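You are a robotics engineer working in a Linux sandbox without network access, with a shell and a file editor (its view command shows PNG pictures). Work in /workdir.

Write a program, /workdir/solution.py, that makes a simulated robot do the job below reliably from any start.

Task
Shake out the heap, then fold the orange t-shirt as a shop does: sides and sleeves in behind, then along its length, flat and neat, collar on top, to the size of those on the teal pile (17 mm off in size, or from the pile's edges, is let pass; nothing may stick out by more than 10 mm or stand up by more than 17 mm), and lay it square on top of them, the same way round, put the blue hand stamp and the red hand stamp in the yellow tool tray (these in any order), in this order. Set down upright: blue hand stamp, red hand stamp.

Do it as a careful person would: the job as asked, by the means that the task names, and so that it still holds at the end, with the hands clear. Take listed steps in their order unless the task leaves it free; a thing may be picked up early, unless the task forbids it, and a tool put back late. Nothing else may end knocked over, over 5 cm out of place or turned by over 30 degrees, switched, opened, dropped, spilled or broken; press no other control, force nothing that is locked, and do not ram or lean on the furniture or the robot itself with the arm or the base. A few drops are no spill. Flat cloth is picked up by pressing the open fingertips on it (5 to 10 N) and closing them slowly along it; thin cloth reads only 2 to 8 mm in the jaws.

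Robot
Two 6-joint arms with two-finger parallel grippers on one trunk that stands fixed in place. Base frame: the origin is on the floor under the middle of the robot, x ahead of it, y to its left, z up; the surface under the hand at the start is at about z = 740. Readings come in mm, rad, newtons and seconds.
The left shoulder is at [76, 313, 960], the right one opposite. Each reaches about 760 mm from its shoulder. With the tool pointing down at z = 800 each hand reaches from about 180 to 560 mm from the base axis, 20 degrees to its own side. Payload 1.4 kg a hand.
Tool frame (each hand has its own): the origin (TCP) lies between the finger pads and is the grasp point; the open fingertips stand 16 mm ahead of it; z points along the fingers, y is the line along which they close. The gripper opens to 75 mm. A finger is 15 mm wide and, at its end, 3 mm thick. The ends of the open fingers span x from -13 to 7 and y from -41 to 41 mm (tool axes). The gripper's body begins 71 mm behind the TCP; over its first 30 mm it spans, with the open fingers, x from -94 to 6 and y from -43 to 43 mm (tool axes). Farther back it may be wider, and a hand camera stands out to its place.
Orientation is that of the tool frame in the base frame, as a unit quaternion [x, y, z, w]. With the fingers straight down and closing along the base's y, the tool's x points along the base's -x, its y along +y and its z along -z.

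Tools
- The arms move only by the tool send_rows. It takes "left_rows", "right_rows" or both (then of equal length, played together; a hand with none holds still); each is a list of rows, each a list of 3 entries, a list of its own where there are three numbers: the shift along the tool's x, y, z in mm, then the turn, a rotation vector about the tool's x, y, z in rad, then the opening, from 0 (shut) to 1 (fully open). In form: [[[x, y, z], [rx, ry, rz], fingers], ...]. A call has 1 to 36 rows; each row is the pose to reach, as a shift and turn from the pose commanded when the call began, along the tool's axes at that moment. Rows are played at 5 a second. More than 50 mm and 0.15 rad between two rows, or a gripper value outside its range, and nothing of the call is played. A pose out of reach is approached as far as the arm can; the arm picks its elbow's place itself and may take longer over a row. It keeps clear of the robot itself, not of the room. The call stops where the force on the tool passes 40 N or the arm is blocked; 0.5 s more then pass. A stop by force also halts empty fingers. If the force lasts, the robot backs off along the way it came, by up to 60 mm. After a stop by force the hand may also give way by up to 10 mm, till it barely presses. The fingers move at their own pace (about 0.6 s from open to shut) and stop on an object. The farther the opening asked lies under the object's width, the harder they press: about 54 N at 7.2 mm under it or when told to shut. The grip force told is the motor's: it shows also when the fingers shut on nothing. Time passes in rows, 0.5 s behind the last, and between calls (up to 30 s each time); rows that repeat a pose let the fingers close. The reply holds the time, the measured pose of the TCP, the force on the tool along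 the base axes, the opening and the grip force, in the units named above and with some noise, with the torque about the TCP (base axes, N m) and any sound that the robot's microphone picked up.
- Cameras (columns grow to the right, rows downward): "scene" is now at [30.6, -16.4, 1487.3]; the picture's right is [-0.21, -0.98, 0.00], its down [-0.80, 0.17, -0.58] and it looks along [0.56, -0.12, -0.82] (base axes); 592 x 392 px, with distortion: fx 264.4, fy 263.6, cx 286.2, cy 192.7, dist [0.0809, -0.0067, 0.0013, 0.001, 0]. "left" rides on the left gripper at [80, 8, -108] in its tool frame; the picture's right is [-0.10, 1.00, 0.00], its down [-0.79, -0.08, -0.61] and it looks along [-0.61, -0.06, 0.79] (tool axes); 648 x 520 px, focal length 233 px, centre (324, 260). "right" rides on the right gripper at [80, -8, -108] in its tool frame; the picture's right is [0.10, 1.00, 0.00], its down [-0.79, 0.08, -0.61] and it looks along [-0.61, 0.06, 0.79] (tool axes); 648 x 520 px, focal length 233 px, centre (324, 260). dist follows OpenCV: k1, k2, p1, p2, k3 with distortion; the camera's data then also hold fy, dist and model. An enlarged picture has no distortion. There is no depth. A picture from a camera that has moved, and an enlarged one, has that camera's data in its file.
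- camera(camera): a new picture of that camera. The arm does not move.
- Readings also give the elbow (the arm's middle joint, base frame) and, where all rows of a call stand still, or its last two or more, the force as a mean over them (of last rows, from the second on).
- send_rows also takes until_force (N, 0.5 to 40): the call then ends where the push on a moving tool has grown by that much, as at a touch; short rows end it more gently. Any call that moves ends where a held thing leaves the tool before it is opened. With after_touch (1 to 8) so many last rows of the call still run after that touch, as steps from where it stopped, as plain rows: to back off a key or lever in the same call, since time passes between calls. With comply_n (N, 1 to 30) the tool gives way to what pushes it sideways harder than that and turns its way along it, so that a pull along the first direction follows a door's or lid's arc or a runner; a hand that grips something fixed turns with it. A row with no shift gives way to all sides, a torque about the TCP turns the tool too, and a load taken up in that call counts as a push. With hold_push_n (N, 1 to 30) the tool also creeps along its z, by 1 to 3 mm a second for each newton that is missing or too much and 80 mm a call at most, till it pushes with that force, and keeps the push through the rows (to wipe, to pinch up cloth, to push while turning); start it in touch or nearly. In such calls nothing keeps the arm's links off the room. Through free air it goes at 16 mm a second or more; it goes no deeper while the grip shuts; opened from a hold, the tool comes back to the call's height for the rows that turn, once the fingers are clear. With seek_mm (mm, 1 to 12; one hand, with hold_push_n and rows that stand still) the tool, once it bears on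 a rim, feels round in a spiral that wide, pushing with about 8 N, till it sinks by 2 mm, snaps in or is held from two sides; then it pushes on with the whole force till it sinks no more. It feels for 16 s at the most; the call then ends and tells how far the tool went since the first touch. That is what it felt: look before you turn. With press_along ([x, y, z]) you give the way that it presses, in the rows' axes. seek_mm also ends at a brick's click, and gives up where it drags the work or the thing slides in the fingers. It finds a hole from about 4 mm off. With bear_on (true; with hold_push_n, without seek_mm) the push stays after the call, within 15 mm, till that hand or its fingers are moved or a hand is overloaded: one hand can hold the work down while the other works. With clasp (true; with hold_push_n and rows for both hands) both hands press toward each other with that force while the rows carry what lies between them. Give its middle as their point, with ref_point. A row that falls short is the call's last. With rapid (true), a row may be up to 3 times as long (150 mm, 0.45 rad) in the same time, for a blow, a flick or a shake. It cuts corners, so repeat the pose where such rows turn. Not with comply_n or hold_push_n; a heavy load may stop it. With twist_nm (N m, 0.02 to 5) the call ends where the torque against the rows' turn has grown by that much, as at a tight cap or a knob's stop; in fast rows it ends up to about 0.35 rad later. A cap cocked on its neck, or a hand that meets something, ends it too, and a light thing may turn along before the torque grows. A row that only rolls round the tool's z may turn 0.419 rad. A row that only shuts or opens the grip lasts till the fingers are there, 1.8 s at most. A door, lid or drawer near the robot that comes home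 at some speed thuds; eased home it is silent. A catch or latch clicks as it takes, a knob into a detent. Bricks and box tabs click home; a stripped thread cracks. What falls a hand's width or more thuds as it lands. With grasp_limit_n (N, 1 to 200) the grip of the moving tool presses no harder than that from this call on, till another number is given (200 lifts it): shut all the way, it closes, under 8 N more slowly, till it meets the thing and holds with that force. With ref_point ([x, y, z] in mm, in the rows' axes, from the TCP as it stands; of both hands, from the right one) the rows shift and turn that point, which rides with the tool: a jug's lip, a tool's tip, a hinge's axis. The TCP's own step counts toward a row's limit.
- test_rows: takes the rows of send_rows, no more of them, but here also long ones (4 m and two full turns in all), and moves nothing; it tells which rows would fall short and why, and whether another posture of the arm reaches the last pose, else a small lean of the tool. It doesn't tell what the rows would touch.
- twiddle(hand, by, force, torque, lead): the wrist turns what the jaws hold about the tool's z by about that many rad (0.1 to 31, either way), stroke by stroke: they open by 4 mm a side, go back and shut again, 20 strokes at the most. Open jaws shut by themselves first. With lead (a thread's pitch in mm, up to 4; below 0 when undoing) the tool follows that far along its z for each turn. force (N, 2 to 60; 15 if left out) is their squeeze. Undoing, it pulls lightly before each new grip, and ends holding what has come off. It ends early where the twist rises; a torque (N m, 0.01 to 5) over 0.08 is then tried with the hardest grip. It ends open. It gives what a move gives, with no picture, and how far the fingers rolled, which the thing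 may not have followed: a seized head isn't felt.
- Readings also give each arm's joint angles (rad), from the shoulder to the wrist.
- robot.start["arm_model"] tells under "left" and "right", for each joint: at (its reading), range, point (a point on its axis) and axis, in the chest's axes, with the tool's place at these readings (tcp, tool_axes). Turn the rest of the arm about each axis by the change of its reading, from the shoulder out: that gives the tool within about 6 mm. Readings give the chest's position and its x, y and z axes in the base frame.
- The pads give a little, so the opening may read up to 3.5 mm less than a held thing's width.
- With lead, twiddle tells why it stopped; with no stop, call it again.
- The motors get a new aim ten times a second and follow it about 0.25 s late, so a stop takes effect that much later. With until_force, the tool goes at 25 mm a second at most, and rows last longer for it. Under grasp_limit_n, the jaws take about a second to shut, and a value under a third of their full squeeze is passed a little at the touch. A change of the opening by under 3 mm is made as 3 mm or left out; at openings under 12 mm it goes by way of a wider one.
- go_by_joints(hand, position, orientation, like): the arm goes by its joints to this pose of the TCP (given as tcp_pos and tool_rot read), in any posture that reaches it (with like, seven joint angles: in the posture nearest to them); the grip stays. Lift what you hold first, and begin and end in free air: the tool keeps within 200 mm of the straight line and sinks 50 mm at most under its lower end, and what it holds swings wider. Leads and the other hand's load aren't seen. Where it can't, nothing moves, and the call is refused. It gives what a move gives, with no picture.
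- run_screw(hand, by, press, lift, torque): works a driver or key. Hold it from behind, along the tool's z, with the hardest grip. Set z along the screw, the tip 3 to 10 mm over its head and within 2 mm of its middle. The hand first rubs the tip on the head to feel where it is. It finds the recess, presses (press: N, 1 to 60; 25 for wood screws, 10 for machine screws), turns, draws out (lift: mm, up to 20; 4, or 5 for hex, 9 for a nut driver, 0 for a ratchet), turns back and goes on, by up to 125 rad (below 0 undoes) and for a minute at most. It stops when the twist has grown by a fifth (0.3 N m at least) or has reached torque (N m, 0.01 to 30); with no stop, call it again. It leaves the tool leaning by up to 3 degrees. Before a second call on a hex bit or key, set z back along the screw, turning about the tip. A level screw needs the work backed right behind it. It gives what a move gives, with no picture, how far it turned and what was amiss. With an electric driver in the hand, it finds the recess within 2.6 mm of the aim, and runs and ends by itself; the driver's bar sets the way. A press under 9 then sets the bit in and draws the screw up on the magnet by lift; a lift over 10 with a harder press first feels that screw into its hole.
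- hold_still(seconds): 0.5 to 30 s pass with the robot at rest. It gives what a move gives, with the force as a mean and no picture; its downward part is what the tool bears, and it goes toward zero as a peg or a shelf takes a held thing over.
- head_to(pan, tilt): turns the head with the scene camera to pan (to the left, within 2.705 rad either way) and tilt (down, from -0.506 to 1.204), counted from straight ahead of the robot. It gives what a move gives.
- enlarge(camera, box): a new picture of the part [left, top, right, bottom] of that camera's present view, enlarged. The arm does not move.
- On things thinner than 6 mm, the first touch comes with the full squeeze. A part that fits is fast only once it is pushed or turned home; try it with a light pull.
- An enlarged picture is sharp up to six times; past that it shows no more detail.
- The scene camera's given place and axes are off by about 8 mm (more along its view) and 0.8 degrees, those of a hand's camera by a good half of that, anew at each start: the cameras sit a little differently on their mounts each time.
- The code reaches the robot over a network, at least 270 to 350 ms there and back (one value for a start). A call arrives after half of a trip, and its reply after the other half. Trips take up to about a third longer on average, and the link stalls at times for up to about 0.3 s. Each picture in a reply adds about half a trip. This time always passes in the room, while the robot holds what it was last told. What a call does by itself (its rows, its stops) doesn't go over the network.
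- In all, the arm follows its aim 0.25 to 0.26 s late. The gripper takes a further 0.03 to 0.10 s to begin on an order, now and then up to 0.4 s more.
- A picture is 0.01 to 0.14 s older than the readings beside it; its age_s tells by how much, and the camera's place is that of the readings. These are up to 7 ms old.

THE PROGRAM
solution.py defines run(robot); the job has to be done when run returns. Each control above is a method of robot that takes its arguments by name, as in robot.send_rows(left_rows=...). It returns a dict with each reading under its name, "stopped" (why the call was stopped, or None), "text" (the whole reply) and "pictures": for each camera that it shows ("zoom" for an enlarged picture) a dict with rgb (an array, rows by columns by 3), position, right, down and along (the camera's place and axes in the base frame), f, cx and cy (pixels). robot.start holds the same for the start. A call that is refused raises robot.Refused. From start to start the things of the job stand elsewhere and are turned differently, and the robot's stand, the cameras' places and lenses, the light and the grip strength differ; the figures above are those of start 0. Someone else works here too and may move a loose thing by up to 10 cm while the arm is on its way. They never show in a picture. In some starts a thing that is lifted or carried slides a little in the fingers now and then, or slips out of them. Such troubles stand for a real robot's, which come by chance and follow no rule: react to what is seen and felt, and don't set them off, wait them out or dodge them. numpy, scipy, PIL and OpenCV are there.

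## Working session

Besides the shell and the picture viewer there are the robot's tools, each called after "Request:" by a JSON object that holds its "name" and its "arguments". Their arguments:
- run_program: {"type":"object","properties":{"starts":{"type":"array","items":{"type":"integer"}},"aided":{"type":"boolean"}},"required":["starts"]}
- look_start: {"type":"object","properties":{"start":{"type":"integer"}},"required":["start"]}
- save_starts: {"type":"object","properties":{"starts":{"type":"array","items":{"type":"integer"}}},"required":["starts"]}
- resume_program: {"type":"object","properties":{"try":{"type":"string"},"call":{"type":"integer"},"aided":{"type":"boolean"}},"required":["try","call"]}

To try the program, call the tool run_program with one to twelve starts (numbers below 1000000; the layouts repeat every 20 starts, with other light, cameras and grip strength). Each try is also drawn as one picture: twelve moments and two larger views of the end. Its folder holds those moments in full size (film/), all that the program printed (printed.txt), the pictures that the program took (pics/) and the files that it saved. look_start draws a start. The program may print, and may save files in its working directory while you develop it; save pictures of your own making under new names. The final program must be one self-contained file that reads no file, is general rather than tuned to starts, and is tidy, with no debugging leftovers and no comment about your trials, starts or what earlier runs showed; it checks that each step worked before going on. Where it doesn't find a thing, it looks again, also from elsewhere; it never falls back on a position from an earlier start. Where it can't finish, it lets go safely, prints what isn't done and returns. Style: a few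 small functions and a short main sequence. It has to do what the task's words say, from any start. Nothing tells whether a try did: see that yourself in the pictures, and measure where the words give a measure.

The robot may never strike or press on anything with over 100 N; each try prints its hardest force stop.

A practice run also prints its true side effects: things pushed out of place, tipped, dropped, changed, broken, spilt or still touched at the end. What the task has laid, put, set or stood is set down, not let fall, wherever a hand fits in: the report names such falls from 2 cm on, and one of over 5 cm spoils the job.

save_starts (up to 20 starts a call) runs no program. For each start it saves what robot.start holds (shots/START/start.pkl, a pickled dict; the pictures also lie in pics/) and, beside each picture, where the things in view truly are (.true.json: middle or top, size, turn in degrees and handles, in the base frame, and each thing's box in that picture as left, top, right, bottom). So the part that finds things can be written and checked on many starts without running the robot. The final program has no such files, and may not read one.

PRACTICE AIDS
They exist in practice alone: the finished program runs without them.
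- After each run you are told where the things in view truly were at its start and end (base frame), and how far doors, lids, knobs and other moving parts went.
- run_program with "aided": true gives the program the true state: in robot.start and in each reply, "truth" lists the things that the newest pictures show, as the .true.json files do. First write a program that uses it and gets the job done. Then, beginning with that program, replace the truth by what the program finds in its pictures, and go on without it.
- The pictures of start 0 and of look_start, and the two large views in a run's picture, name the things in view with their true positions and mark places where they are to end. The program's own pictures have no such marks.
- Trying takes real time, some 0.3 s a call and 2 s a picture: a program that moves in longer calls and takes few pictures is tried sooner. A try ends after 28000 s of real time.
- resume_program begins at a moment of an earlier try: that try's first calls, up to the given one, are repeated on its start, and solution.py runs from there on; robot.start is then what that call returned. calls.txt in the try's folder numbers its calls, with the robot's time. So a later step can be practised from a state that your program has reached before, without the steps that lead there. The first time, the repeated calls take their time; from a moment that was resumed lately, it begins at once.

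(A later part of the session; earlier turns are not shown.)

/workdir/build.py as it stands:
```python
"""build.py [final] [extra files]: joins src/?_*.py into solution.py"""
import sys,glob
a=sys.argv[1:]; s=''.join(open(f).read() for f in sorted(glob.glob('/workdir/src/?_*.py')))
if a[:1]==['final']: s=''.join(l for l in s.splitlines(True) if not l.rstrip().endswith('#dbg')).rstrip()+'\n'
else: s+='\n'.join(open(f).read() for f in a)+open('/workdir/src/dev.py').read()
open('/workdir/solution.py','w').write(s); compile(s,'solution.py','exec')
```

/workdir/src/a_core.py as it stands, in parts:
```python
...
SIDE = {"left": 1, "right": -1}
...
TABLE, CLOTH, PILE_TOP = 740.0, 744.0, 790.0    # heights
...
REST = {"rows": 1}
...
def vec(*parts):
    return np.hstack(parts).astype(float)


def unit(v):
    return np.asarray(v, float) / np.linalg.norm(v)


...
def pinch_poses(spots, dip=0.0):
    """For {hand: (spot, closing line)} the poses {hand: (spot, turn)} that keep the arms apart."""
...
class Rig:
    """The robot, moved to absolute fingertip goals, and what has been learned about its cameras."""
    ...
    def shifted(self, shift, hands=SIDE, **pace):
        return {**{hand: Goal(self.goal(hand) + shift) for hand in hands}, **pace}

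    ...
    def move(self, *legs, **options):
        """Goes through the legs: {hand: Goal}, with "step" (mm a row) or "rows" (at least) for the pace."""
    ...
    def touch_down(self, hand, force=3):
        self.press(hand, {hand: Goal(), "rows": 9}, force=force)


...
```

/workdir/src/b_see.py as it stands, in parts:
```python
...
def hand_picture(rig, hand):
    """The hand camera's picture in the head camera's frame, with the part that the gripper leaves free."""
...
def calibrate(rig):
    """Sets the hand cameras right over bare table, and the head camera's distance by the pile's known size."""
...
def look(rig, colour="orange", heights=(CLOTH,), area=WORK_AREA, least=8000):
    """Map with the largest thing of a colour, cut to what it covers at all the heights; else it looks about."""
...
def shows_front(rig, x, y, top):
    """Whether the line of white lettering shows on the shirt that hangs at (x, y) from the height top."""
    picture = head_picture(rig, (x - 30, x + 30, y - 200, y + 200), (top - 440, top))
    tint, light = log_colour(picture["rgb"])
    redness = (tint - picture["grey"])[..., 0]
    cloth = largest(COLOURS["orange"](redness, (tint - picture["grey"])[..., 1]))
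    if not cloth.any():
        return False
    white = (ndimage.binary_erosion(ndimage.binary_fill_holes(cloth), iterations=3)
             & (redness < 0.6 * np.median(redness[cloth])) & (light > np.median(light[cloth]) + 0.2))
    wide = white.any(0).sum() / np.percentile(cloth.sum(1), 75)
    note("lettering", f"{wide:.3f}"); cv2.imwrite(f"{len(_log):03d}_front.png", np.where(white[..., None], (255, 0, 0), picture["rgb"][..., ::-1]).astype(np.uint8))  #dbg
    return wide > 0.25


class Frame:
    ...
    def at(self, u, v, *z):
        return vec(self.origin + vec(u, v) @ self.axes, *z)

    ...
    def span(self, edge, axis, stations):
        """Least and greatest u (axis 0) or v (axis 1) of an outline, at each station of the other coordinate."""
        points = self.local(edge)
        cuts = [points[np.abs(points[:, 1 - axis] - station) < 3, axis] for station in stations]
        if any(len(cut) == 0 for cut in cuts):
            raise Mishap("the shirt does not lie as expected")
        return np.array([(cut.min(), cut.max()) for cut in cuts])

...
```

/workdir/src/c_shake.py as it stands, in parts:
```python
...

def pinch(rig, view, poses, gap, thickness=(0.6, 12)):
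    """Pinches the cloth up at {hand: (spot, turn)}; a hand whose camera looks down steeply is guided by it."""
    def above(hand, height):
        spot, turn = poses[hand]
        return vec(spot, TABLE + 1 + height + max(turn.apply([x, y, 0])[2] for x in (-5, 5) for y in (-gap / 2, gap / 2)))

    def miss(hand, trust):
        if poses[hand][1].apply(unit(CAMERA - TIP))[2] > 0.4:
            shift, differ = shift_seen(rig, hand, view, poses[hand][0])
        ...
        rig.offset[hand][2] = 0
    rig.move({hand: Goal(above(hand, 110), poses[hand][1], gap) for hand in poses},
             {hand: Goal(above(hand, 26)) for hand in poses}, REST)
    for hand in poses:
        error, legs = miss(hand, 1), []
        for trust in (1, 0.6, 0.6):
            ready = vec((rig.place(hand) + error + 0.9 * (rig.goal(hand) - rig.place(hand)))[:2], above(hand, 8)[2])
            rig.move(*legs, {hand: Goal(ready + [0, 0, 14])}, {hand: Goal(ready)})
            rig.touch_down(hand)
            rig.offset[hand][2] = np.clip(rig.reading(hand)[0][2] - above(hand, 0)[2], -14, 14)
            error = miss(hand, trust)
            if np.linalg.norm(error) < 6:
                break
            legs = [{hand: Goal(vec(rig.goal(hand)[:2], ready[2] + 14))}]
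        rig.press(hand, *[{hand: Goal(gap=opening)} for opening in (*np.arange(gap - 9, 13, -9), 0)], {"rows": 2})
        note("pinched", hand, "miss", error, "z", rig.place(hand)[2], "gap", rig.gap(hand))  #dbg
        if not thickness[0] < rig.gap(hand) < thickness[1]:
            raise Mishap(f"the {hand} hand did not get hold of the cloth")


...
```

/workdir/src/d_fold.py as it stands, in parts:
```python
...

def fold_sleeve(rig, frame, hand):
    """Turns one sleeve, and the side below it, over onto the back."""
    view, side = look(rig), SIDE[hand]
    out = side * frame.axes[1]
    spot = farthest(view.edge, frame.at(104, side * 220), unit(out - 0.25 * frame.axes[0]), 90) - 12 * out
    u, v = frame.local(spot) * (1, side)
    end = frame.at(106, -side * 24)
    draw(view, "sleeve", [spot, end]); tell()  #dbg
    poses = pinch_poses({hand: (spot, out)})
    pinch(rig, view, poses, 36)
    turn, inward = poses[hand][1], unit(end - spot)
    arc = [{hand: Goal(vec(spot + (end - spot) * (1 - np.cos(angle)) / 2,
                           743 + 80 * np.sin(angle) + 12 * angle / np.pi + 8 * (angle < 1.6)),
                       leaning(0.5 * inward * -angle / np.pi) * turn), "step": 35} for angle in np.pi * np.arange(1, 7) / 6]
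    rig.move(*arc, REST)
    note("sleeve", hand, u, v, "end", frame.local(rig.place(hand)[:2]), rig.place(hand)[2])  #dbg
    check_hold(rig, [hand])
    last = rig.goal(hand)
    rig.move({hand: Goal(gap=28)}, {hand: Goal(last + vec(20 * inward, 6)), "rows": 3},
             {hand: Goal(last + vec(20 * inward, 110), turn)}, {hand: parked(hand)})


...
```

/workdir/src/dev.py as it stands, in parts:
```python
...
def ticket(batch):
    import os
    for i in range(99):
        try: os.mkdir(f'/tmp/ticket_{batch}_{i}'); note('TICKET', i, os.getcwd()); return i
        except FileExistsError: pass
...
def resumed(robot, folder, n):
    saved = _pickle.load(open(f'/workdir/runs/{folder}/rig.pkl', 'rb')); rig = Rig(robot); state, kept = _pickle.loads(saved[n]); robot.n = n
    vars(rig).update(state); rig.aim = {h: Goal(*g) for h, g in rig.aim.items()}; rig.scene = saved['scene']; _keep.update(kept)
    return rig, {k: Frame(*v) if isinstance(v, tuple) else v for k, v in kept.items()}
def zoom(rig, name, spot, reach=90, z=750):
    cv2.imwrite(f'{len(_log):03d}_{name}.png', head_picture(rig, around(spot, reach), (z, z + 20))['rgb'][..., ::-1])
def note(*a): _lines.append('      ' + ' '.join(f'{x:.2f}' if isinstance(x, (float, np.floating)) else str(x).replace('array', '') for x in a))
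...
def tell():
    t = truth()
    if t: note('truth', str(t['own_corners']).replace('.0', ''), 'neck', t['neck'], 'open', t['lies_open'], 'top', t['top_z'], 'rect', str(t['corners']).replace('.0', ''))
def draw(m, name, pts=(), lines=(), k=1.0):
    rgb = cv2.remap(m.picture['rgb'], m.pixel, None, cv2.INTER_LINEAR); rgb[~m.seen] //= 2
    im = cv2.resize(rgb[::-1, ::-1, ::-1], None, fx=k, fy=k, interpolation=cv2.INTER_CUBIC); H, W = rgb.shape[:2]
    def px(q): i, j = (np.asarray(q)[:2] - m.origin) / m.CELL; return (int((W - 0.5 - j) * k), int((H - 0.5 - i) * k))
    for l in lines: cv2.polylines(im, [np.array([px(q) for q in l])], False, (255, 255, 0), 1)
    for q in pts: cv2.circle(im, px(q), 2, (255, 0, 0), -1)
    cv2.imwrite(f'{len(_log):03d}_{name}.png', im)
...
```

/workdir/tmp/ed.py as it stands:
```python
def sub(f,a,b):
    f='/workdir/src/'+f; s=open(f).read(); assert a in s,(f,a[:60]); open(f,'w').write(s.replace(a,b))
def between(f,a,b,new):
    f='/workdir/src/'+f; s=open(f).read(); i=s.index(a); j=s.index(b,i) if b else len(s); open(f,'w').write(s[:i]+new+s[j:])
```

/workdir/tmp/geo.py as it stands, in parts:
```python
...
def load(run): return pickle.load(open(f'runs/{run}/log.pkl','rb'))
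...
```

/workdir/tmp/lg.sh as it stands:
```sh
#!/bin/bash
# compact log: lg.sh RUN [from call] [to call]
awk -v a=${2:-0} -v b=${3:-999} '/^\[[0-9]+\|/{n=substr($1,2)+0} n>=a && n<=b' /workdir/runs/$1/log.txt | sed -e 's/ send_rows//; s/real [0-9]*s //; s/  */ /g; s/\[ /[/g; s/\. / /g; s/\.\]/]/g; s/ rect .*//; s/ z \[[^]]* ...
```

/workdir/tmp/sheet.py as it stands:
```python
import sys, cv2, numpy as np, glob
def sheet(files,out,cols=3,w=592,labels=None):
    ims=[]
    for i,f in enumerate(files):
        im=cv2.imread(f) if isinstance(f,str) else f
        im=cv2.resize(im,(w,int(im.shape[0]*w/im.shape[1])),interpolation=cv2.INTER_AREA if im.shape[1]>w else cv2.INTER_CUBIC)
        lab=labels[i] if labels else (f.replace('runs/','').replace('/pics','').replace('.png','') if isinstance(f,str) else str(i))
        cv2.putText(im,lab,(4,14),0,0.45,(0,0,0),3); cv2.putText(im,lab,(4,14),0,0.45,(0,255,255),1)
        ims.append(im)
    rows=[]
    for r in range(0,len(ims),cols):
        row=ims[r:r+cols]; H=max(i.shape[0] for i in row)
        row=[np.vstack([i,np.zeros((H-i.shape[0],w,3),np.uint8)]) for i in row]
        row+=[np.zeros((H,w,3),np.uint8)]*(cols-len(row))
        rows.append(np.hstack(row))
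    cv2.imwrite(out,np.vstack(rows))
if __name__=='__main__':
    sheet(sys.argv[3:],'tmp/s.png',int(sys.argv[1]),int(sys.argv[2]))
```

View /workdir/tmp/s.png

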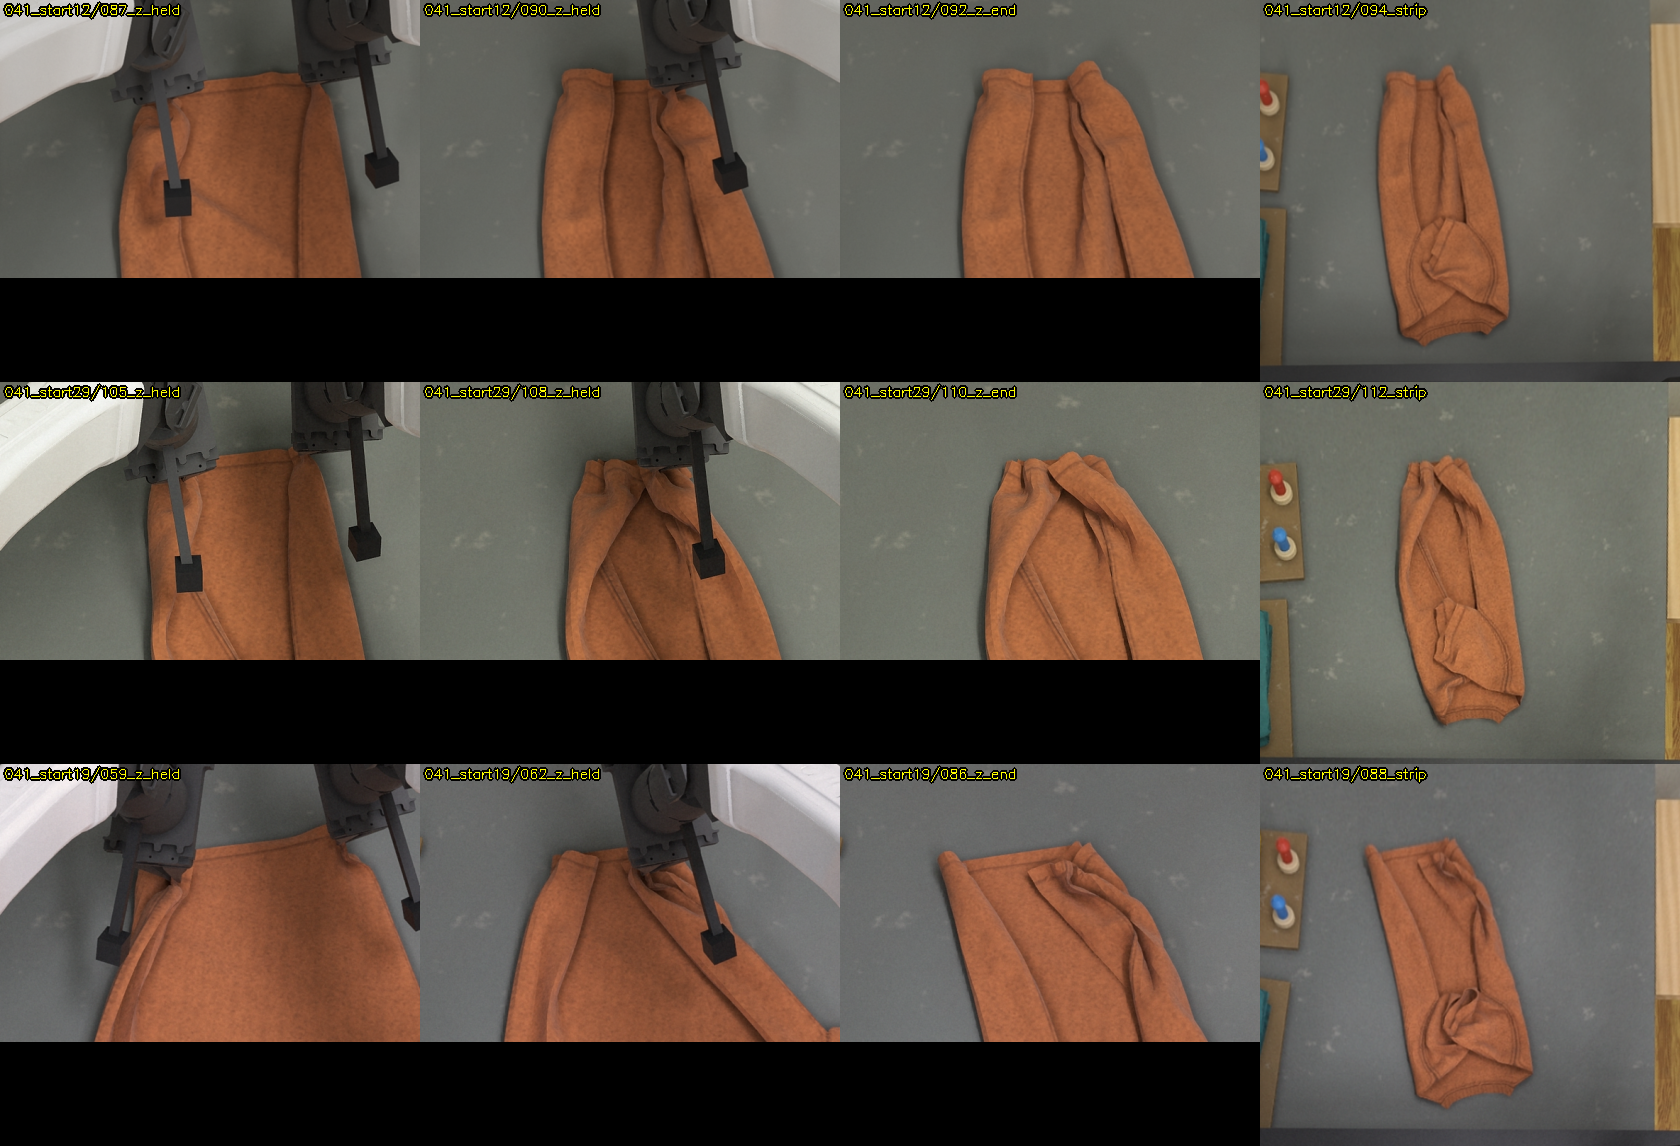

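```bash
cd /workdir && bash tmp/lg.sh 041_start12 49 95 330 | grep -vE '^$' | cut -c1-330; sed -n '28,45p' runs/041_start12/calls.txt | cut -c1-120
```

```text
[49|31] t=101.1  | l goal [330 105 1250] err [-5.7 -2.8 1.2] F [-1.4 -0.7 -3.4] gap 2.9 | r goal [330 -195 1250] err [-1.5 -0.6 -4.5] F [-0.2 0.6 -0.3] gap 2.4 | lettering 0.000
[51|32] t=105.7  | l goal [632 134 758] err [-1 -4.2 7.9] F [-5.7 1.9 -0.2] gap 2.9 | r goal [660 -165 758] err [-3.9 10.5 0.6] F [-5.2 -0.3 0.3] gap 2.6 | truth [[628,114,769],[653,-154,756],[333,-284,753],[281,187,745]] neck [226.0,-62.0,742.0] open 0.97 top 782.00 | flat [225.8 -50.5] 0.11 width 318.37 length 419.57 sleeves 2
[53|33] t=112.1  | l goal [250 520 965] err [-4.5 2.1 -1.9] F [1.7 -0.2 0.1] gap 74.8 | r goal [305 -400 965] err [0.7 0.8 -6.5] F [2.3 -1 1.9] gap 74.6 | truth [[629,137,742],[661,-158,744],[333,-284,753],[281,187,745]] neck [226.0,-62.0,742.0] open 0.98 top 760.00
[55|34] t=115.8  | l goal [300 190 767] err [3 3.4 2.9] F [1.4 -0.7 1.6] gap 35.9 | register left [-3 4.5] differ 0.032 offset [-8.4 -10.8 0 ] hand off spot [6 -1.1]
[57|35] t=117.8  | l goal [297 187 749] err [3.2 3.3 2.3] F [-0.8 0.6 0.8] gap 35.9
[58|36] push t=120.4  | l goal [297 187 749] err [2.4 3.4 -7.4] F [-0.1 0.7 3.1] gap 35.9 | register left [-1.5 -1.5] differ 0.051 offset [-11.4 -6.3 0.6] hand off spot [1.2 1.9]
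[60|37] push t=123.7  | l goal [298 188 737] err [3.2 -0.2 3.6] F [-0.7 0.4 5 ] gap 2.6 | pinched left miss [-1.2 -1.9 0 ] z 740.60 gap 2.60
[61|38] t=127.2  | l goal [334 -63 755] err [-0.1 1.7 5.5] F [-1.8 2.5 1 ] gap 2.6 | sleeve left 100.03 230.42 end [106.1 -22.3] 760.50
[62|39] t=132.7  | l goal [250 520 965] err [-4.4 -0.7 -4.6] F [-1.9 -1.8 -1.2] gap 74.8 | truth [[641,76,753],[657,-155,744],[333,-283,753],[329,-94,754]] neck [225.0,-58.0,742.0] open 0.77 top 761.00
[64|40] t=135.9  | r goal [355 -268 767] err [2.8 0.6 2 ] F [2.5 0.1 1.4] gap 35.6 | register right [-9 -7.5] differ 0.018 offset [-3 1.5 0 ] hand off spot [11.8 8.1]
[66|41] t=137.7  | r goal [353 -269 749] err [3.9 2 0.8] F [0.5 -0.4 0.8] gap 35.6
[67|42] push t=140.4  | r goal [353 -269 749] err [3.1 1.5 -7.9] F [-0.2 0.1 3.3] gap 35.6 | register right [-4.5 -4.5] differ 0.030 offset [-12 -6 0.1] hand off spot [5.1 5.4]
[69|43] t=142.6  | r goal [353 -270 749] err [4.9 1 2.8] F [0.1 0 1.4] gap 35.6
[70|44] push t=145.2  | r goal [353 -270 749] err [3 0.8 -8.2] F [-0.1 0.1 3 ] gap 35.6 | register right [-1.5 0 ] differ 0.039 offset [-16.5 -10.5 -0.1] hand off spot [1.7 -0.6]
[72|45] push t=148.5  | r goal [354 -270 736] err [2.6 3.2 4.7] F [-0.2 0.9 4.8] gap 2.6 | pinched right miss [-1.1 0.6 0 ] z 740.90 gap 2.60
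[73|46] t=151.9  | r goal [328 -15 755] err [1.7 3.4 0.8] F [-2.6 -3.1 0.5] gap 2.6 | sleeve right 104.62 230.91 end [108 27.2] 755.78
[74|47] t=156.7  | r goal [305 -400 965] err [-0.4 -0.7 -1.6] F [-1.9 1.5 -3.1] gap 74.8 | truth [[638,72,754],[655,-113,747],[317,-24,763],[329,-96,754]] neck [224.0,-65.0,743.0] open 0.59 top 764.00
[76|48] t=162.0  | l goal [641 95 771] err [1.3 1.2 7.5] F [-1.1 0.8 1.6] gap 35.9 | r goal [667 -109 771] err [3.3 -2.1 6.2] F [-0.2 -1.6 0.5] gap 35.9 | far pose left [-12.9 -7.8 0 ]
[78|49] t=163.8  | l goal [639 94 753] err [2.9 2.2 9.5] F [-3.3 1.7 0.7] gap 35.9
[79|50] push t=166.6  | l goal [639 94 753] err [3.5 0.7 -10.1] F [-1.4 0.7 2.3] gap 35.9 | far pose left [-12.9 -7.8 -2.1]
[81|51] push t=170.1  | l goal [639 94 722] err [10.8 -1.7 23.3] F [-2.4 1 3.3] gap 4.0 | pinched left miss [-2.3 0.3 0 ] z 745.11 gap 4.00 | far pose right [-17.4 -10.5 0 ]
[83|52] t=171.9  | r goal [664 -107 753] err [4.1 -2.2 8 ] F [1.6 1.6 0.7] gap 35.9
[84|53] push t=174.6  | r goal [664 -107 753] err [5.2 -0.9 -1.1] F [-1.1 -0.6 2.9] gap 35.9 | far pose right [-17.4 -10.5 6.9]
[86|54] push t=177.8  | r goal [664 -107 721] err [9.5 2.6 23.7] F [-2.8 -0.7 3.9] gap 3.7 | pinched right miss [-2.6 -0.8 0 ] z 745.19 gap 3.70
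[87|55] t=181.8  | l goal [642 28 752] err [0.6 1.5 7.6] F [-5.2 2.9 1.7] gap 4.0 | flap left [422.8 33.4] 759.58
[89|56] t=187.5  | l goal [250 520 965] err [0.9 4 -6.3] F [-1.1 -1.6 0.1] gap 74.6
[90|57] t=191.4  | r goal [649 -35 752] err [2.4 0.2 10.9] F [-0.5 -0.4 1.1] gap 3.7 | flap right [424.4 -32.1] 762.88
[92|58] t=196.4  | r goal [305 -400 965] err [0.7 -3.6 -4.5] F [0.1 0.8 -0.8] gap 75.0 | truth [[646,-4,763],[642,-37,758],[336,-22,763],[347,-96,753]] neck [239.0,-65.0,742.0] open 0.49 top 780.00 | strip [[-96 -102 -103 -103 -100 -98 -92 -86 -83 -75] | [81 82 87 89 89 89 88 83 77 68]]
28 56.3 s send_rows
29 57.6 s send_rows
30 60.6 s send_rows
31 61.0 s enlarge
32 66.2 s send_rows
33 70.9 s send_rows
34 71.4 s enlarge
35 76.2 s send_rows
36 76.6 s camera
37 78.2 s send_rows
38 80.8 s send_rows
39 81.2 s camera
40 84.1 s send_rows
41 84.6 s camera
42 86.0 s send_rows
43 88.7 s send_rows
44 89.1 s camera
45 91.6 s send_rows
```

```bash
cd /workdir && python3 tmp/sheet.py 3 560 runs/041_start12/052_flat.png runs/041_start12/063_sleeve.png runs/041_start12/075_corners.png runs/040_start0/*flat.png runs/040_start0/*corners.png runs/040_start0/*strip.png
```

```text
(no output)
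```

View /workdir/tmp/s.png

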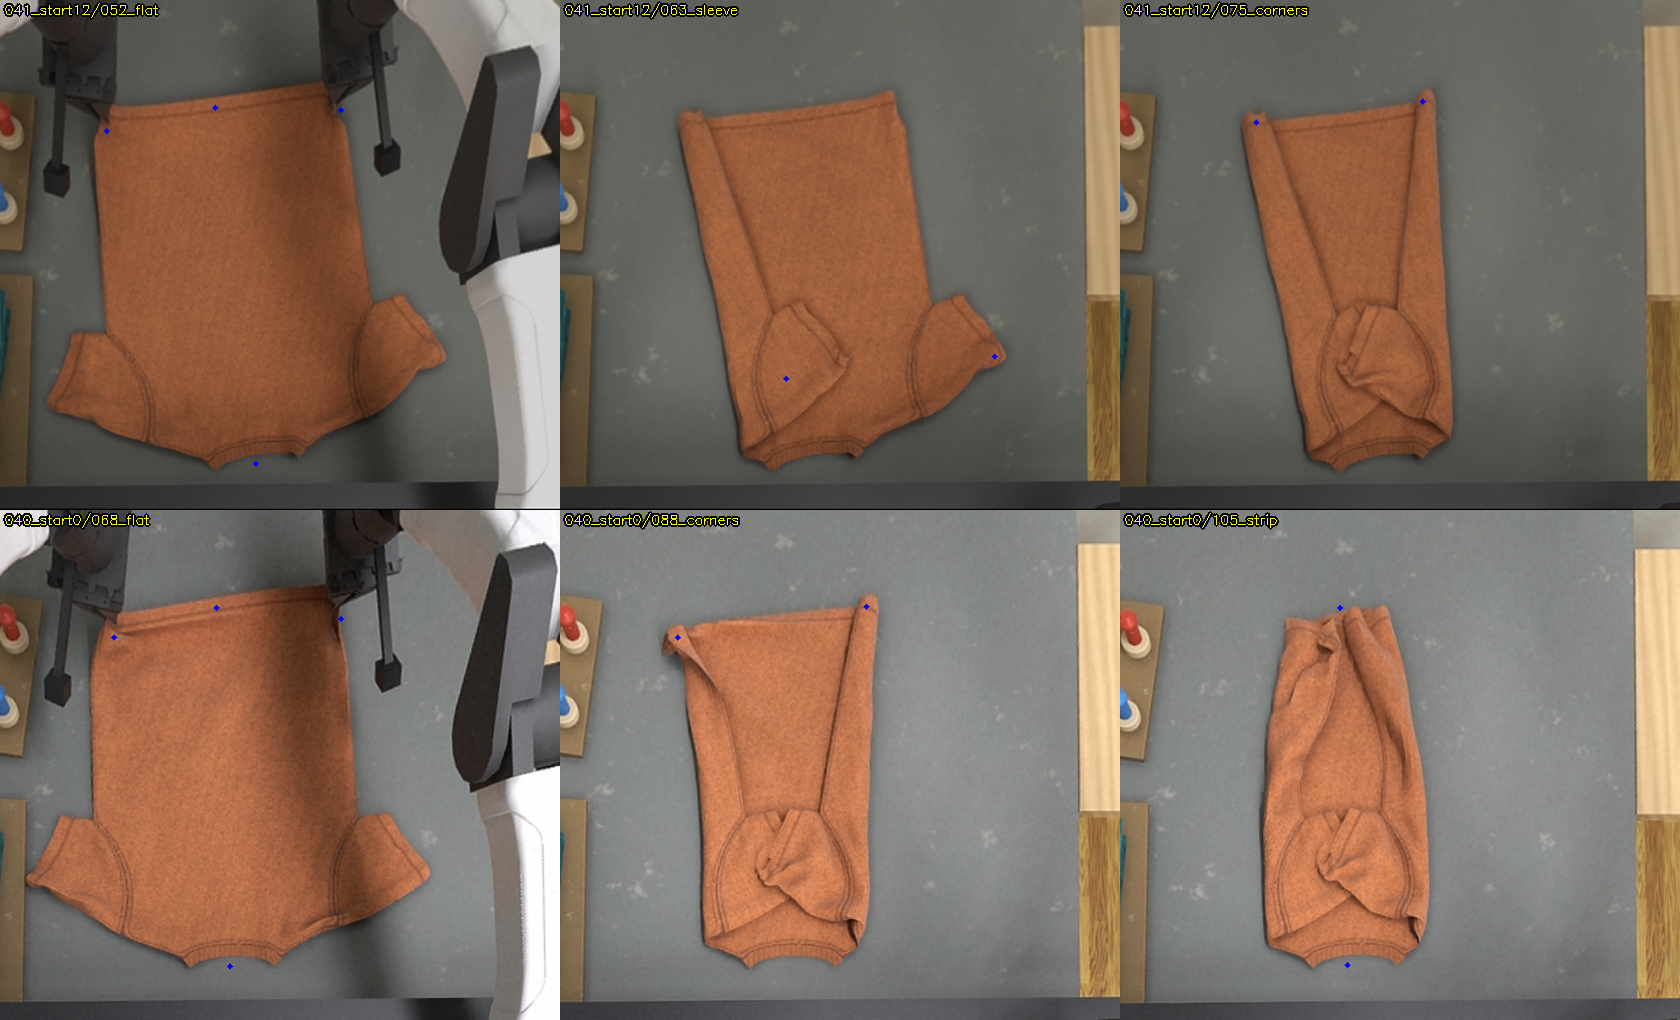

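```bash
cd /workdir && sed -n '49,54p' runs/041_start12/calls.txt && python3 - <<'E'
import sys; sys.path.insert(0,'tmp')
from ed import *
sub('d_fold.py','def fold_sleeve(rig, frame, hand):','def fold_sleeve(rig, frame, hand, target=(82, 24)):')
sub('d_fold.py','end = frame.at(106, -side * 24)','end = frame.at(target[0], -side * target[1])')
sub('b_see.py','return wide > 0.25','return wide > 0.3')
E
cat > exp/e5.py <<'E'
def experiment(robot):
    rig, kept = resumed(robot, '041_start12', 33); frame = kept['frame']
    for hand in SIDE:
        fold_sleeve(rig, frame, hand)
    zoom(rig, 'z_strip', frame.at(220, 0), 250)
    view = look(rig, heights=(CLOTH + 7,)); draw(view, 'strip'); tell(); note('strip', frame.span(view.edge, 1, np.arange(40, 421, 20)).T.round(0))
E
python3 build.py exp/e5.py
```

```text
49 101.1 s send_rows
50 101.5 s enlarge
51 105.7 s send_rows
52 106.0 s enlarge
53 112.1 s send_rows
54 112.5 s enlarge
```

Request:
{"name": "resume_program", "arguments": {"try": "041_start12", "call": 53, "aided": true}}

```text
start 12: the program ran to its end; ended at 154 s after 20 calls; force stops 0; side effects: none; picture: runs/042_start12/film.png
truly, at the start (base frame, mm): orange t-shirt middle [334.0, -258.0, 772.0], its own corners (two of the hem, then the upper outer ends) [[330.0, -179.0, 741.0], [339.0, -251.0, 741.0], [236.0, -307.0, 741.0], [411.0, -203.0, 741.0]], the middle of its top edge [312.0, -342.0, 745.0], 21% lying open; blue hand stamp middle [522.0, 244.0, 771.0], turned -96.0 degrees; tray top [583.0, 351.0, 753.0], turned -96.0 degrees; red hand stamp middle [611.0, 234.0, 771.0], turned -96.0 degrees; folded teal t-shirt middle [323.0, 328.0, 780.0], turned -91.0 degrees; folded teal t-shirt middle [318.0, 334.0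, 759.0], turned -94.0 degrees; shirt pile ware board middle [321.0, 331.0, 744.0], turned -93.0 degrees; yellow tool tray middle [583.0, 351.0, 764.0], turned -96.0 degrees; class ware board middle [580.0, 318.0, 744.0], turned -96.0 degrees
truly, at the end (base frame, mm): orange t-shirt middle [414.0, -44.0, 747.0], its own corners (two of the hem, then the upper outer ends) [[628.0, 56.0, 747.0], [642.0, -100.0, 748.0], [293.0, -21.0, 761.0], [301.0, -102.0, 751.0]], the middle of its top edge [224.0, -64.0, 743.0], 54% lying open; blue hand stamp middle [522.0, 244.0, 771.0], turned -96.0 degrees; tray top [583.0, 351.0, 753.0], turned -96.0 degrees; red hand stamp middle [611.0, 234.0, 771.0], turned -96.0 degrees; folded teal t-shirt middle [323.0, 328.0, 780.0], turned -91.0 degrees; folded teal t-shirt middle [318.0, 334.0, 759.0], turned -94.0 degrees; shirt pile ware board middle [321.0, 331.0, 744.0], turned -93.0 degrees; yellow tool tray middle [583.0, 351.0, 764.0], turned -96.0 degrees
```

```bash
cd /workdir; bash tmp/lg.sh 042_start12 0 95 400 | grep -E 'sleeve|strip' | cut -c1-420; python3 tmp/sheet.py 2 760 runs/042_start12/*z_strip.png runs/042_start12/*_strip.png
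```

```text
[8|38] t=127.3  | l goal [310 -65 755] err [-0.1 1.5 4.7] F [-2.6 4.4 1 ] gap 2.6 | sleeve left 100.03 230.42 end [82 -22.5] 759.67
[17|44] t=147.6  | r goal [305 -18 755] err [1.7 3.2 0.4] F [-0.9 -2.8 0.4] gap 2.9 | sleeve right 102.40 230.54 end [84 26.9] 755.39
[18|45] t=152.3  | r goal [305 -400 965] err [0.8 1.2 -4 ] F [-0.6 1.8 -2.4] gap 75.0 | truth [[628,56,747],[642,-100,748],[293,-21,761],[301,-102,751]] neck [224.0,-64.0,743.0] open 0.54 top 768.00 | strip [[-99 -101 -103 -103 -102 -101 -100 -97 -95 -95 -98 -101 -103 -105 -106 -107 -107 -109 -110 -111] | [90 90 89 90 87 86 86 87 86 87 88 90 89 90 89 90 89 89 88 87]]
```

View /workdir/tmp/s.png

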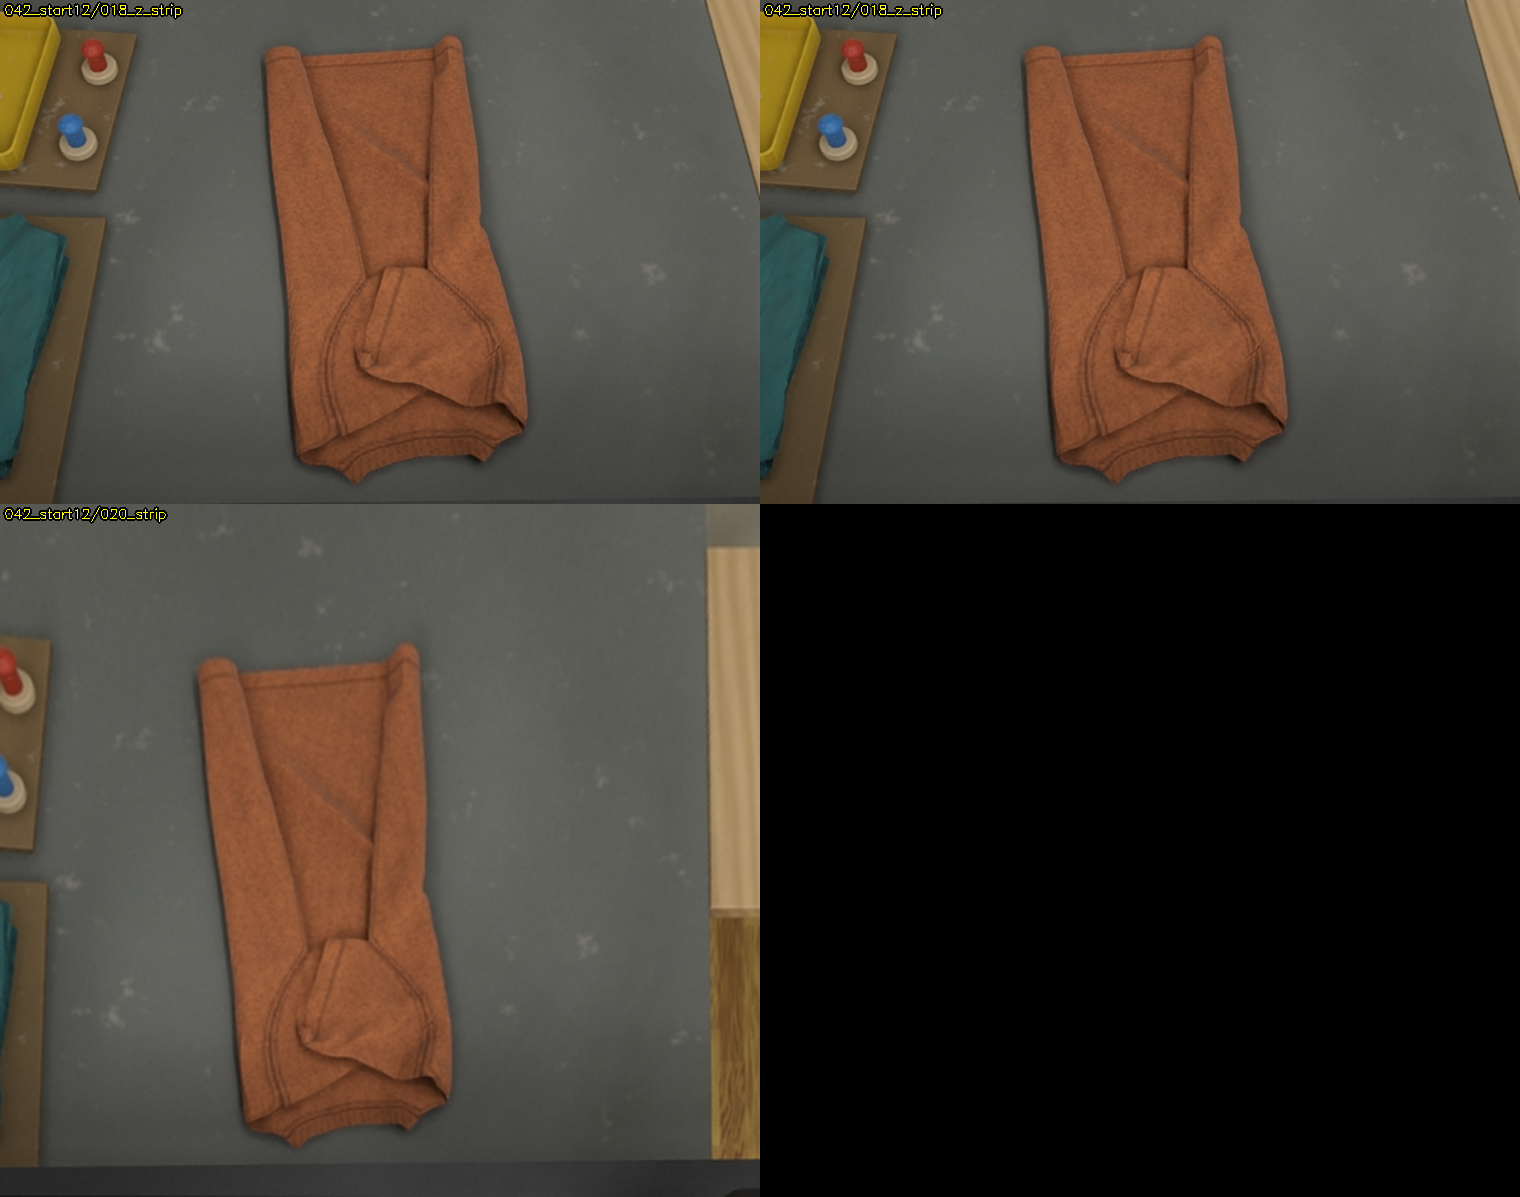

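```bash
cd /workdir && for r in 041_start12 041_start15 041_start18 041_start32 041_start35 041_start38 041_start19 041_start29; do echo "== $r"; bash tmp/lg.sh $r 10 22 260 | grep -E 'push|register' | sed 's/offset[^|]*//' | cut -c1-200 | head -5; done; python3 - <<'E'
import pickle, cv2, numpy as np, sys
sys.path.insert(0,'/workdir/tmp')
from sheet import sheet
ims=[];labs=[]
for r in ['041_start12','041_start15','041_start18','041_start32']:
    L=pickle.load(open(f'/workdir/runs/{r}/log.pkl','rb'))
    idx=[i for i,(n,o) in enumerate(L) if n=='camera' and 'left' in o['pictures'] and 10<i<19]
    for i in (idx[0],idx[-1]):
        p=L[i][1]['pictures']['left']['rgb'][...,::-1]
        ims.append(cv2.resize(p[150:330,200:440],None,fx=2,fy=2,interpolation=cv2.INTER_CUBIC)); labs.append(f'{r} {i}')
sheet(ims,'/workdir/tmp/s.png',4,420,labs)
E
```

```text
== 041_start12
[11|4] t=17.4  | l goal [435 -183 770] err [0.5 1.1 10.5] F [-1 1.3 1.1] gap 36.1 | r goal [248 -302 768] err [3.3 -3.3 2 ] F [-0.5 -0.1 0.6] gap 36.1 | register left [-9 -7.5] differ 0.022 
[14|6] push t=22.1  | l goal [435 -184 752] err [3.6 -3.9 -4.4] F [-0.7 1.4 2.1] gap 36.1 | register left [-1.5 0 ] differ 0.044 
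[17|8] push t=26.9  | l goal [432 -179 752] err [3.1 -2.4 -8.6] F [0.5 -0.4 1 ] gap 36.1 | register left [-1.5 -3 ] differ 0.033 
[19|9] push t=34.4  | l goal [433 -178 722] err [6.4 -7.1 21 ] F [-1.8 2.5 3.7] gap 1.5 | pinched left miss [-0.8 -2.9 0 ] z 742.57 gap 1.50 | register right [-18 -10.5] differ 0.015 
[22|11] push t=39.0  | r goal [246 -299 750] err [3.4 1.4 -8.4] F [0 0 3.2] gap 36.1 | register right [1.5 3 ] differ 0.057 
== 041_start15
[11|4] t=17.4  | l goal [416 -187 770] err [3.3 1.1 12.3] F [-0.1 0.3 0.6] gap 36.0 | r goal [224 -300 769] err [1.4 -1.9 0.9] F [-0.1 -0.6 1.7] gap 36.0 | register left [6 -7.5] differ 0.022 
[14|6] push t=22.4  | l goal [413 -188 752] err [6 -2.2 -1.8] F [-0.2 1 2 ] gap 36.0 | register left [-3 6] differ 0.030 
[17|8] push t=27.3  | l goal [410 -185 752] err [4.2 -1.3 -8.5] F [1.5 -1.8 1.9] gap 36.0 | register left [0 -3] differ 0.051 
[19|9] push t=32.7  | l goal [410 -183 722] err [7.5 -6.5 18.3] F [-1.2 1.8 2.5] gap 0.0 | pinched left miss [1.1 -2.5 0 ] z 740.07 gap 0.00 |Traceback (most recent call last): | File "solution.py",li
== 041_start18
[11|4] t=17.3  | l goal [408 -201 770] err [2.5 -0 11.4] F [0.3 -0.7 2 ] gap 36.0 | r goal [216 -312 769] err [2.5 -2.8 4.7] F [-1.2 -0.9 0.7] gap 36.0 | register left [15 -7.5] differ 0.031 
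[14|6] push t=21.7  | l goal [406 -201 752] err [1.1 -4.2 4.9] F [-1.7 2.4 2.7] gap 36.0 | register left [-6 16.5] differ 0.027 
[17|8] push t=26.7  | l goal [407 -197 752] err [0.8 -1.2 -8.2] F [0.5 -0.9 0.7] gap 36.0 | register left [1.5 0 ] differ 0.048 
[19|9] push t=29.1  | l goal [406 -197 722] err [1.8 -4.3 20.4] F [-0.6 -0 2.1] gap 0.0 | pinched left miss [1.1 -2.6 0 ] z 742.27 gap 0.00 |Traceback (most recent call last): | File "solution.py",lin
== 041_start32
[11|4] t=17.0  | l goal [423 -188 771] err [2.6 1.2 11.3] F [0.3 -0.8 0.2] gap 36.0 | r goal [229 -299 769] err [0.4 -3.1 3.1] F [0.8 -0.6 0.3] gap 36.0 | register left [3 -4.5] differ 0.020 
[14|6] push t=21.5  | l goal [421 -190 753] err [5.7 -2.7 -3.5] F [-1.1 1.6 1.9] gap 36.0 | register left [-1.5 3 ] differ 0.047 
[17|8] push t=26.1  | l goal [418 -186 753] err [4.1 -2 -7.2] F [0.1 0 1 ] gap 36.0 | register left [-3 0] differ 0.036 
[19|9] push t=31.0  | l goal [420 -186 722] err [6.7 -6.2 18.1] F [-1.3 2.2 3 ] gap 0.0 | pinched left miss [-0.8 -0.4 0 ] z 739.93 gap 0.00 |Traceback (most recent call last): | File "solution.py",li
== 041_start35
[11|4] t=17.9  | l goal [416 -193 770] err [2.5 1.4 8.2] F [-2.6 3.5 0.9] gap 36.0 | r goal [224 -308 769] err [-0.2 -0.5 1.4] F [-1.1 0.2 1.9] gap 36.0 | register left [7.5 -1.5] differ 0.021 
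[14|6] push t=22.7  | l goal [413 -194 752] err [4.4 -4.1 -0.7] F [-0.9 1.4 2.2] gap 36.0 | register left [-1.5 7.5] differ 0.029 
[17|8] push t=27.5  | l goal [412 -189 752] err [1.1 -2.6 -7 ] F [0.5 -1.3 1.7] gap 36.0 | register left [0 4.5] differ 0.048 
[19|9] push t=31.4  | l goal [412 -192 722] err [3.5 -7 19.1] F [-1.3 1.1 3 ] gap 0.0 | pinched left miss [2.9 1.6 0 ] z 740.92 gap 0.00 |Traceback (most recent call last): | File "solution.py",line 1
== 041_start38
[11|4] t=16.9  | l goal [433 -184 771] err [3.4 0.8 10.5] F [0.4 -1.5 1.1] gap 36.1 | r goal [241 -296 769] err [0.9 -3.2 1.7] F [1 0.3 0.7] gap 36.1 | register left [-12 -27] differ 0.026 
[14|6] push t=21.4  | l goal [430 -185 753] err [3.8 -4.1 2.2] F [-0.8 1.8 2.1] gap 36.1 | register left [-4.5 10.5] differ 0.036 
[17|8] push t=26.4  | l goal [430 -180 753] err [0.6 -3 -8.3] F [0.8 -1.4 1.6] gap 36.1 | register left [3 -3] differ 0.052 
[19|9] push t=31.2  | l goal [428 -179 722] err [3.2 -6.3 20.6] F [-1.4 1.7 3.4] gap 0.0 | pinched left miss [4.6 -2.5 0 ] z 742.37 gap 0.00 |Traceback (most recent call last): | File "solution.py",li
== 041_start19
[11|4] t=17.2  | l goal [426 -190 771] err [3.4 0.5 5.1] F [1.3 -1.1 1 ] gap 35.9 | r goal [237 -299 769] err [2.6 -1.5 2 ] F [0.2 0.5 1.3] gap 35.9 | register left [-12 -33] differ 0.043 
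[14|6] push t=21.7  | l goal [423 -190 753] err [3.5 -4.9 6.6] F [-0.7 1.3 2.5] gap 35.9 | register left [1.5 12 ] differ 0.040 
[17|8] push t=26.6  | l goal [423 -186 753] err [0.1 -4.1 -7.8] F [-0.1 0.1 1.3] gap 35.9 | register left [-1.5 4.5] differ 0.051 
[19|9] push t=34.2  | l goal [424 -188 721] err [4.1 -9.5 20.9] F [-1 1.1 3.8] gap 1.5 | pinched left miss [2.2 2.4 0 ] z 742.16 gap 1.50 | register right [-6 -7.5] differ 0.028 
[22|11] push t=38.7  | r goal [235 -298 751] err [0.9 2.3 -7.1] F [-0.3 0 4 ] gap 35.9 | register right [1.5 1.5] differ 0.036 
== 041_start29
[11|4] t=17.7  | l goal [415 -200 771] err [3.6 0.6 13.5] F [1.5 -1.7 0.8] gap 36.0 | r goal [220 -313 769] err [2.1 -3.4 2.5] F [0.1 0.2 1.8] gap 36.0 | register left [16.5 -33 ] differ 0.041 
[14|6] push t=22.4  | l goal [412 -201 753] err [5.8 -2.6 10.8] F [-2.1 3.5 2.8] gap 36.0 | register left [-12 15] differ 0.050 
[17|8] push t=27.1  | l goal [410 -198 753] err [3.9 -1.6 -5.2] F [0.3 -0.3 1 ] gap 36.0 | register left [-10.5 15 ] differ 0.043 
[20|10] push t=31.9  | l goal [412 -199 753] err [2.1 -0.5 -5.8] F [0.6 -0.6 1.6] gap 36.0 | register left [1.5 -1.5] differ 0.068 
[22|11] push t=36.0  | l goal [411 -198 723] err [5.3 -6.7 23.9] F [0 0 3.1] gap 2.0 | pinched left miss [2.3 -1.9 0 ] z 747.12 gap 2.00 | register right [-1.5 4.5] differ 0.039 
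```

View /workdir/tmp/s.png

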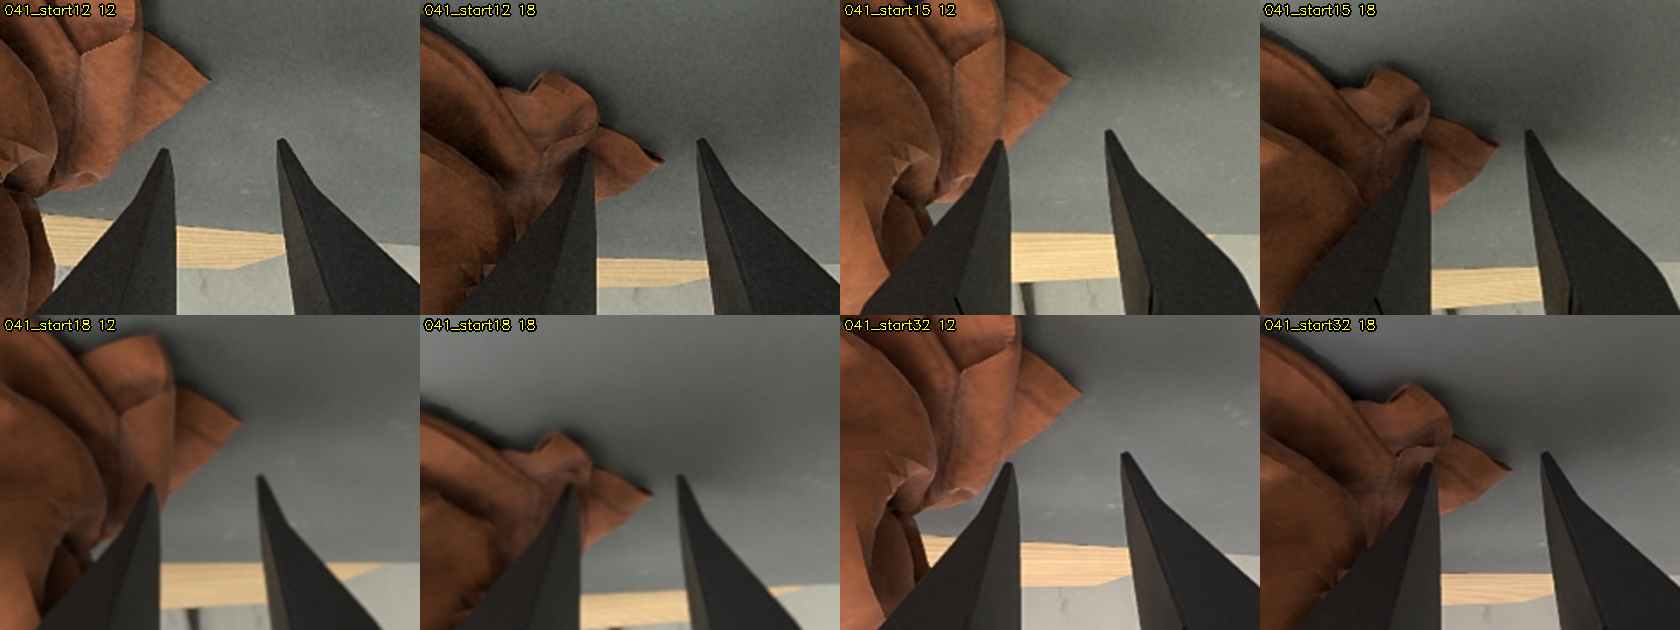

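```bash
cd /workdir && python3 - <<'E'
import sys; sys.path.insert(0,'tmp')
from ed import *
sub('c_shake.py','def pinch(rig, view, poses, gap, thickness=(0.6, 12)):','def pinch(rig, view, poses, gap, thickness=(0.6, 12), force=3):')
sub('c_shake.py','            rig.touch_down(hand)\n','            rig.touch_down(hand, force)\n')
sub('c_shake.py','(*np.arange(gap - 9, 13, -9), 0)], {"rows": 2})','(*np.arange(gap - 9, 13, -9), 0)], {"rows": 2}, force=force)')
E
cat > exp/e6.py <<'E'
def experiment(robot):
    V = [(36, 11, 0.12, 3), (36, 11, 0.12, 6), (36, 11, 0, 6), (27, 9, 0.1, 5)]
    gap, inset, dip, force = V[ticket(43) % len(V)]
    rig = Rig(robot)
    calibrate(rig)
    note('VARIANT', gap, inset, dip, force)
    view = look(rig)
    apart = np.linalg.norm(view.edge[:, None] - view.edge[None], axis=-1)
    ends = sorted(view.edge[list(np.unravel_index(apart.argmax(), apart.shape))], key=lambda end: -end @ vec(0.3, 1))
    out = unit(ends[0] - ends[1])
    spots = {hand: (end - inset * side * out, side * out) for (hand, side), end in zip(SIDE.items(), ends)}
    pinch(rig, view, pinch_poses(spots, dip), gap, (-1, 30), force)
    for hand in SIDE: hand_picture(rig, hand)
    rig.move(rig.shifted(vec(0, 0, 70), rows=3), REST); note('lifted', rig.gap('left'), rig.gap('right'))
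    for hand in SIDE: hand_picture(rig, hand)
E
python3 build.py exp/e6.py
```

```text
(no output)
```

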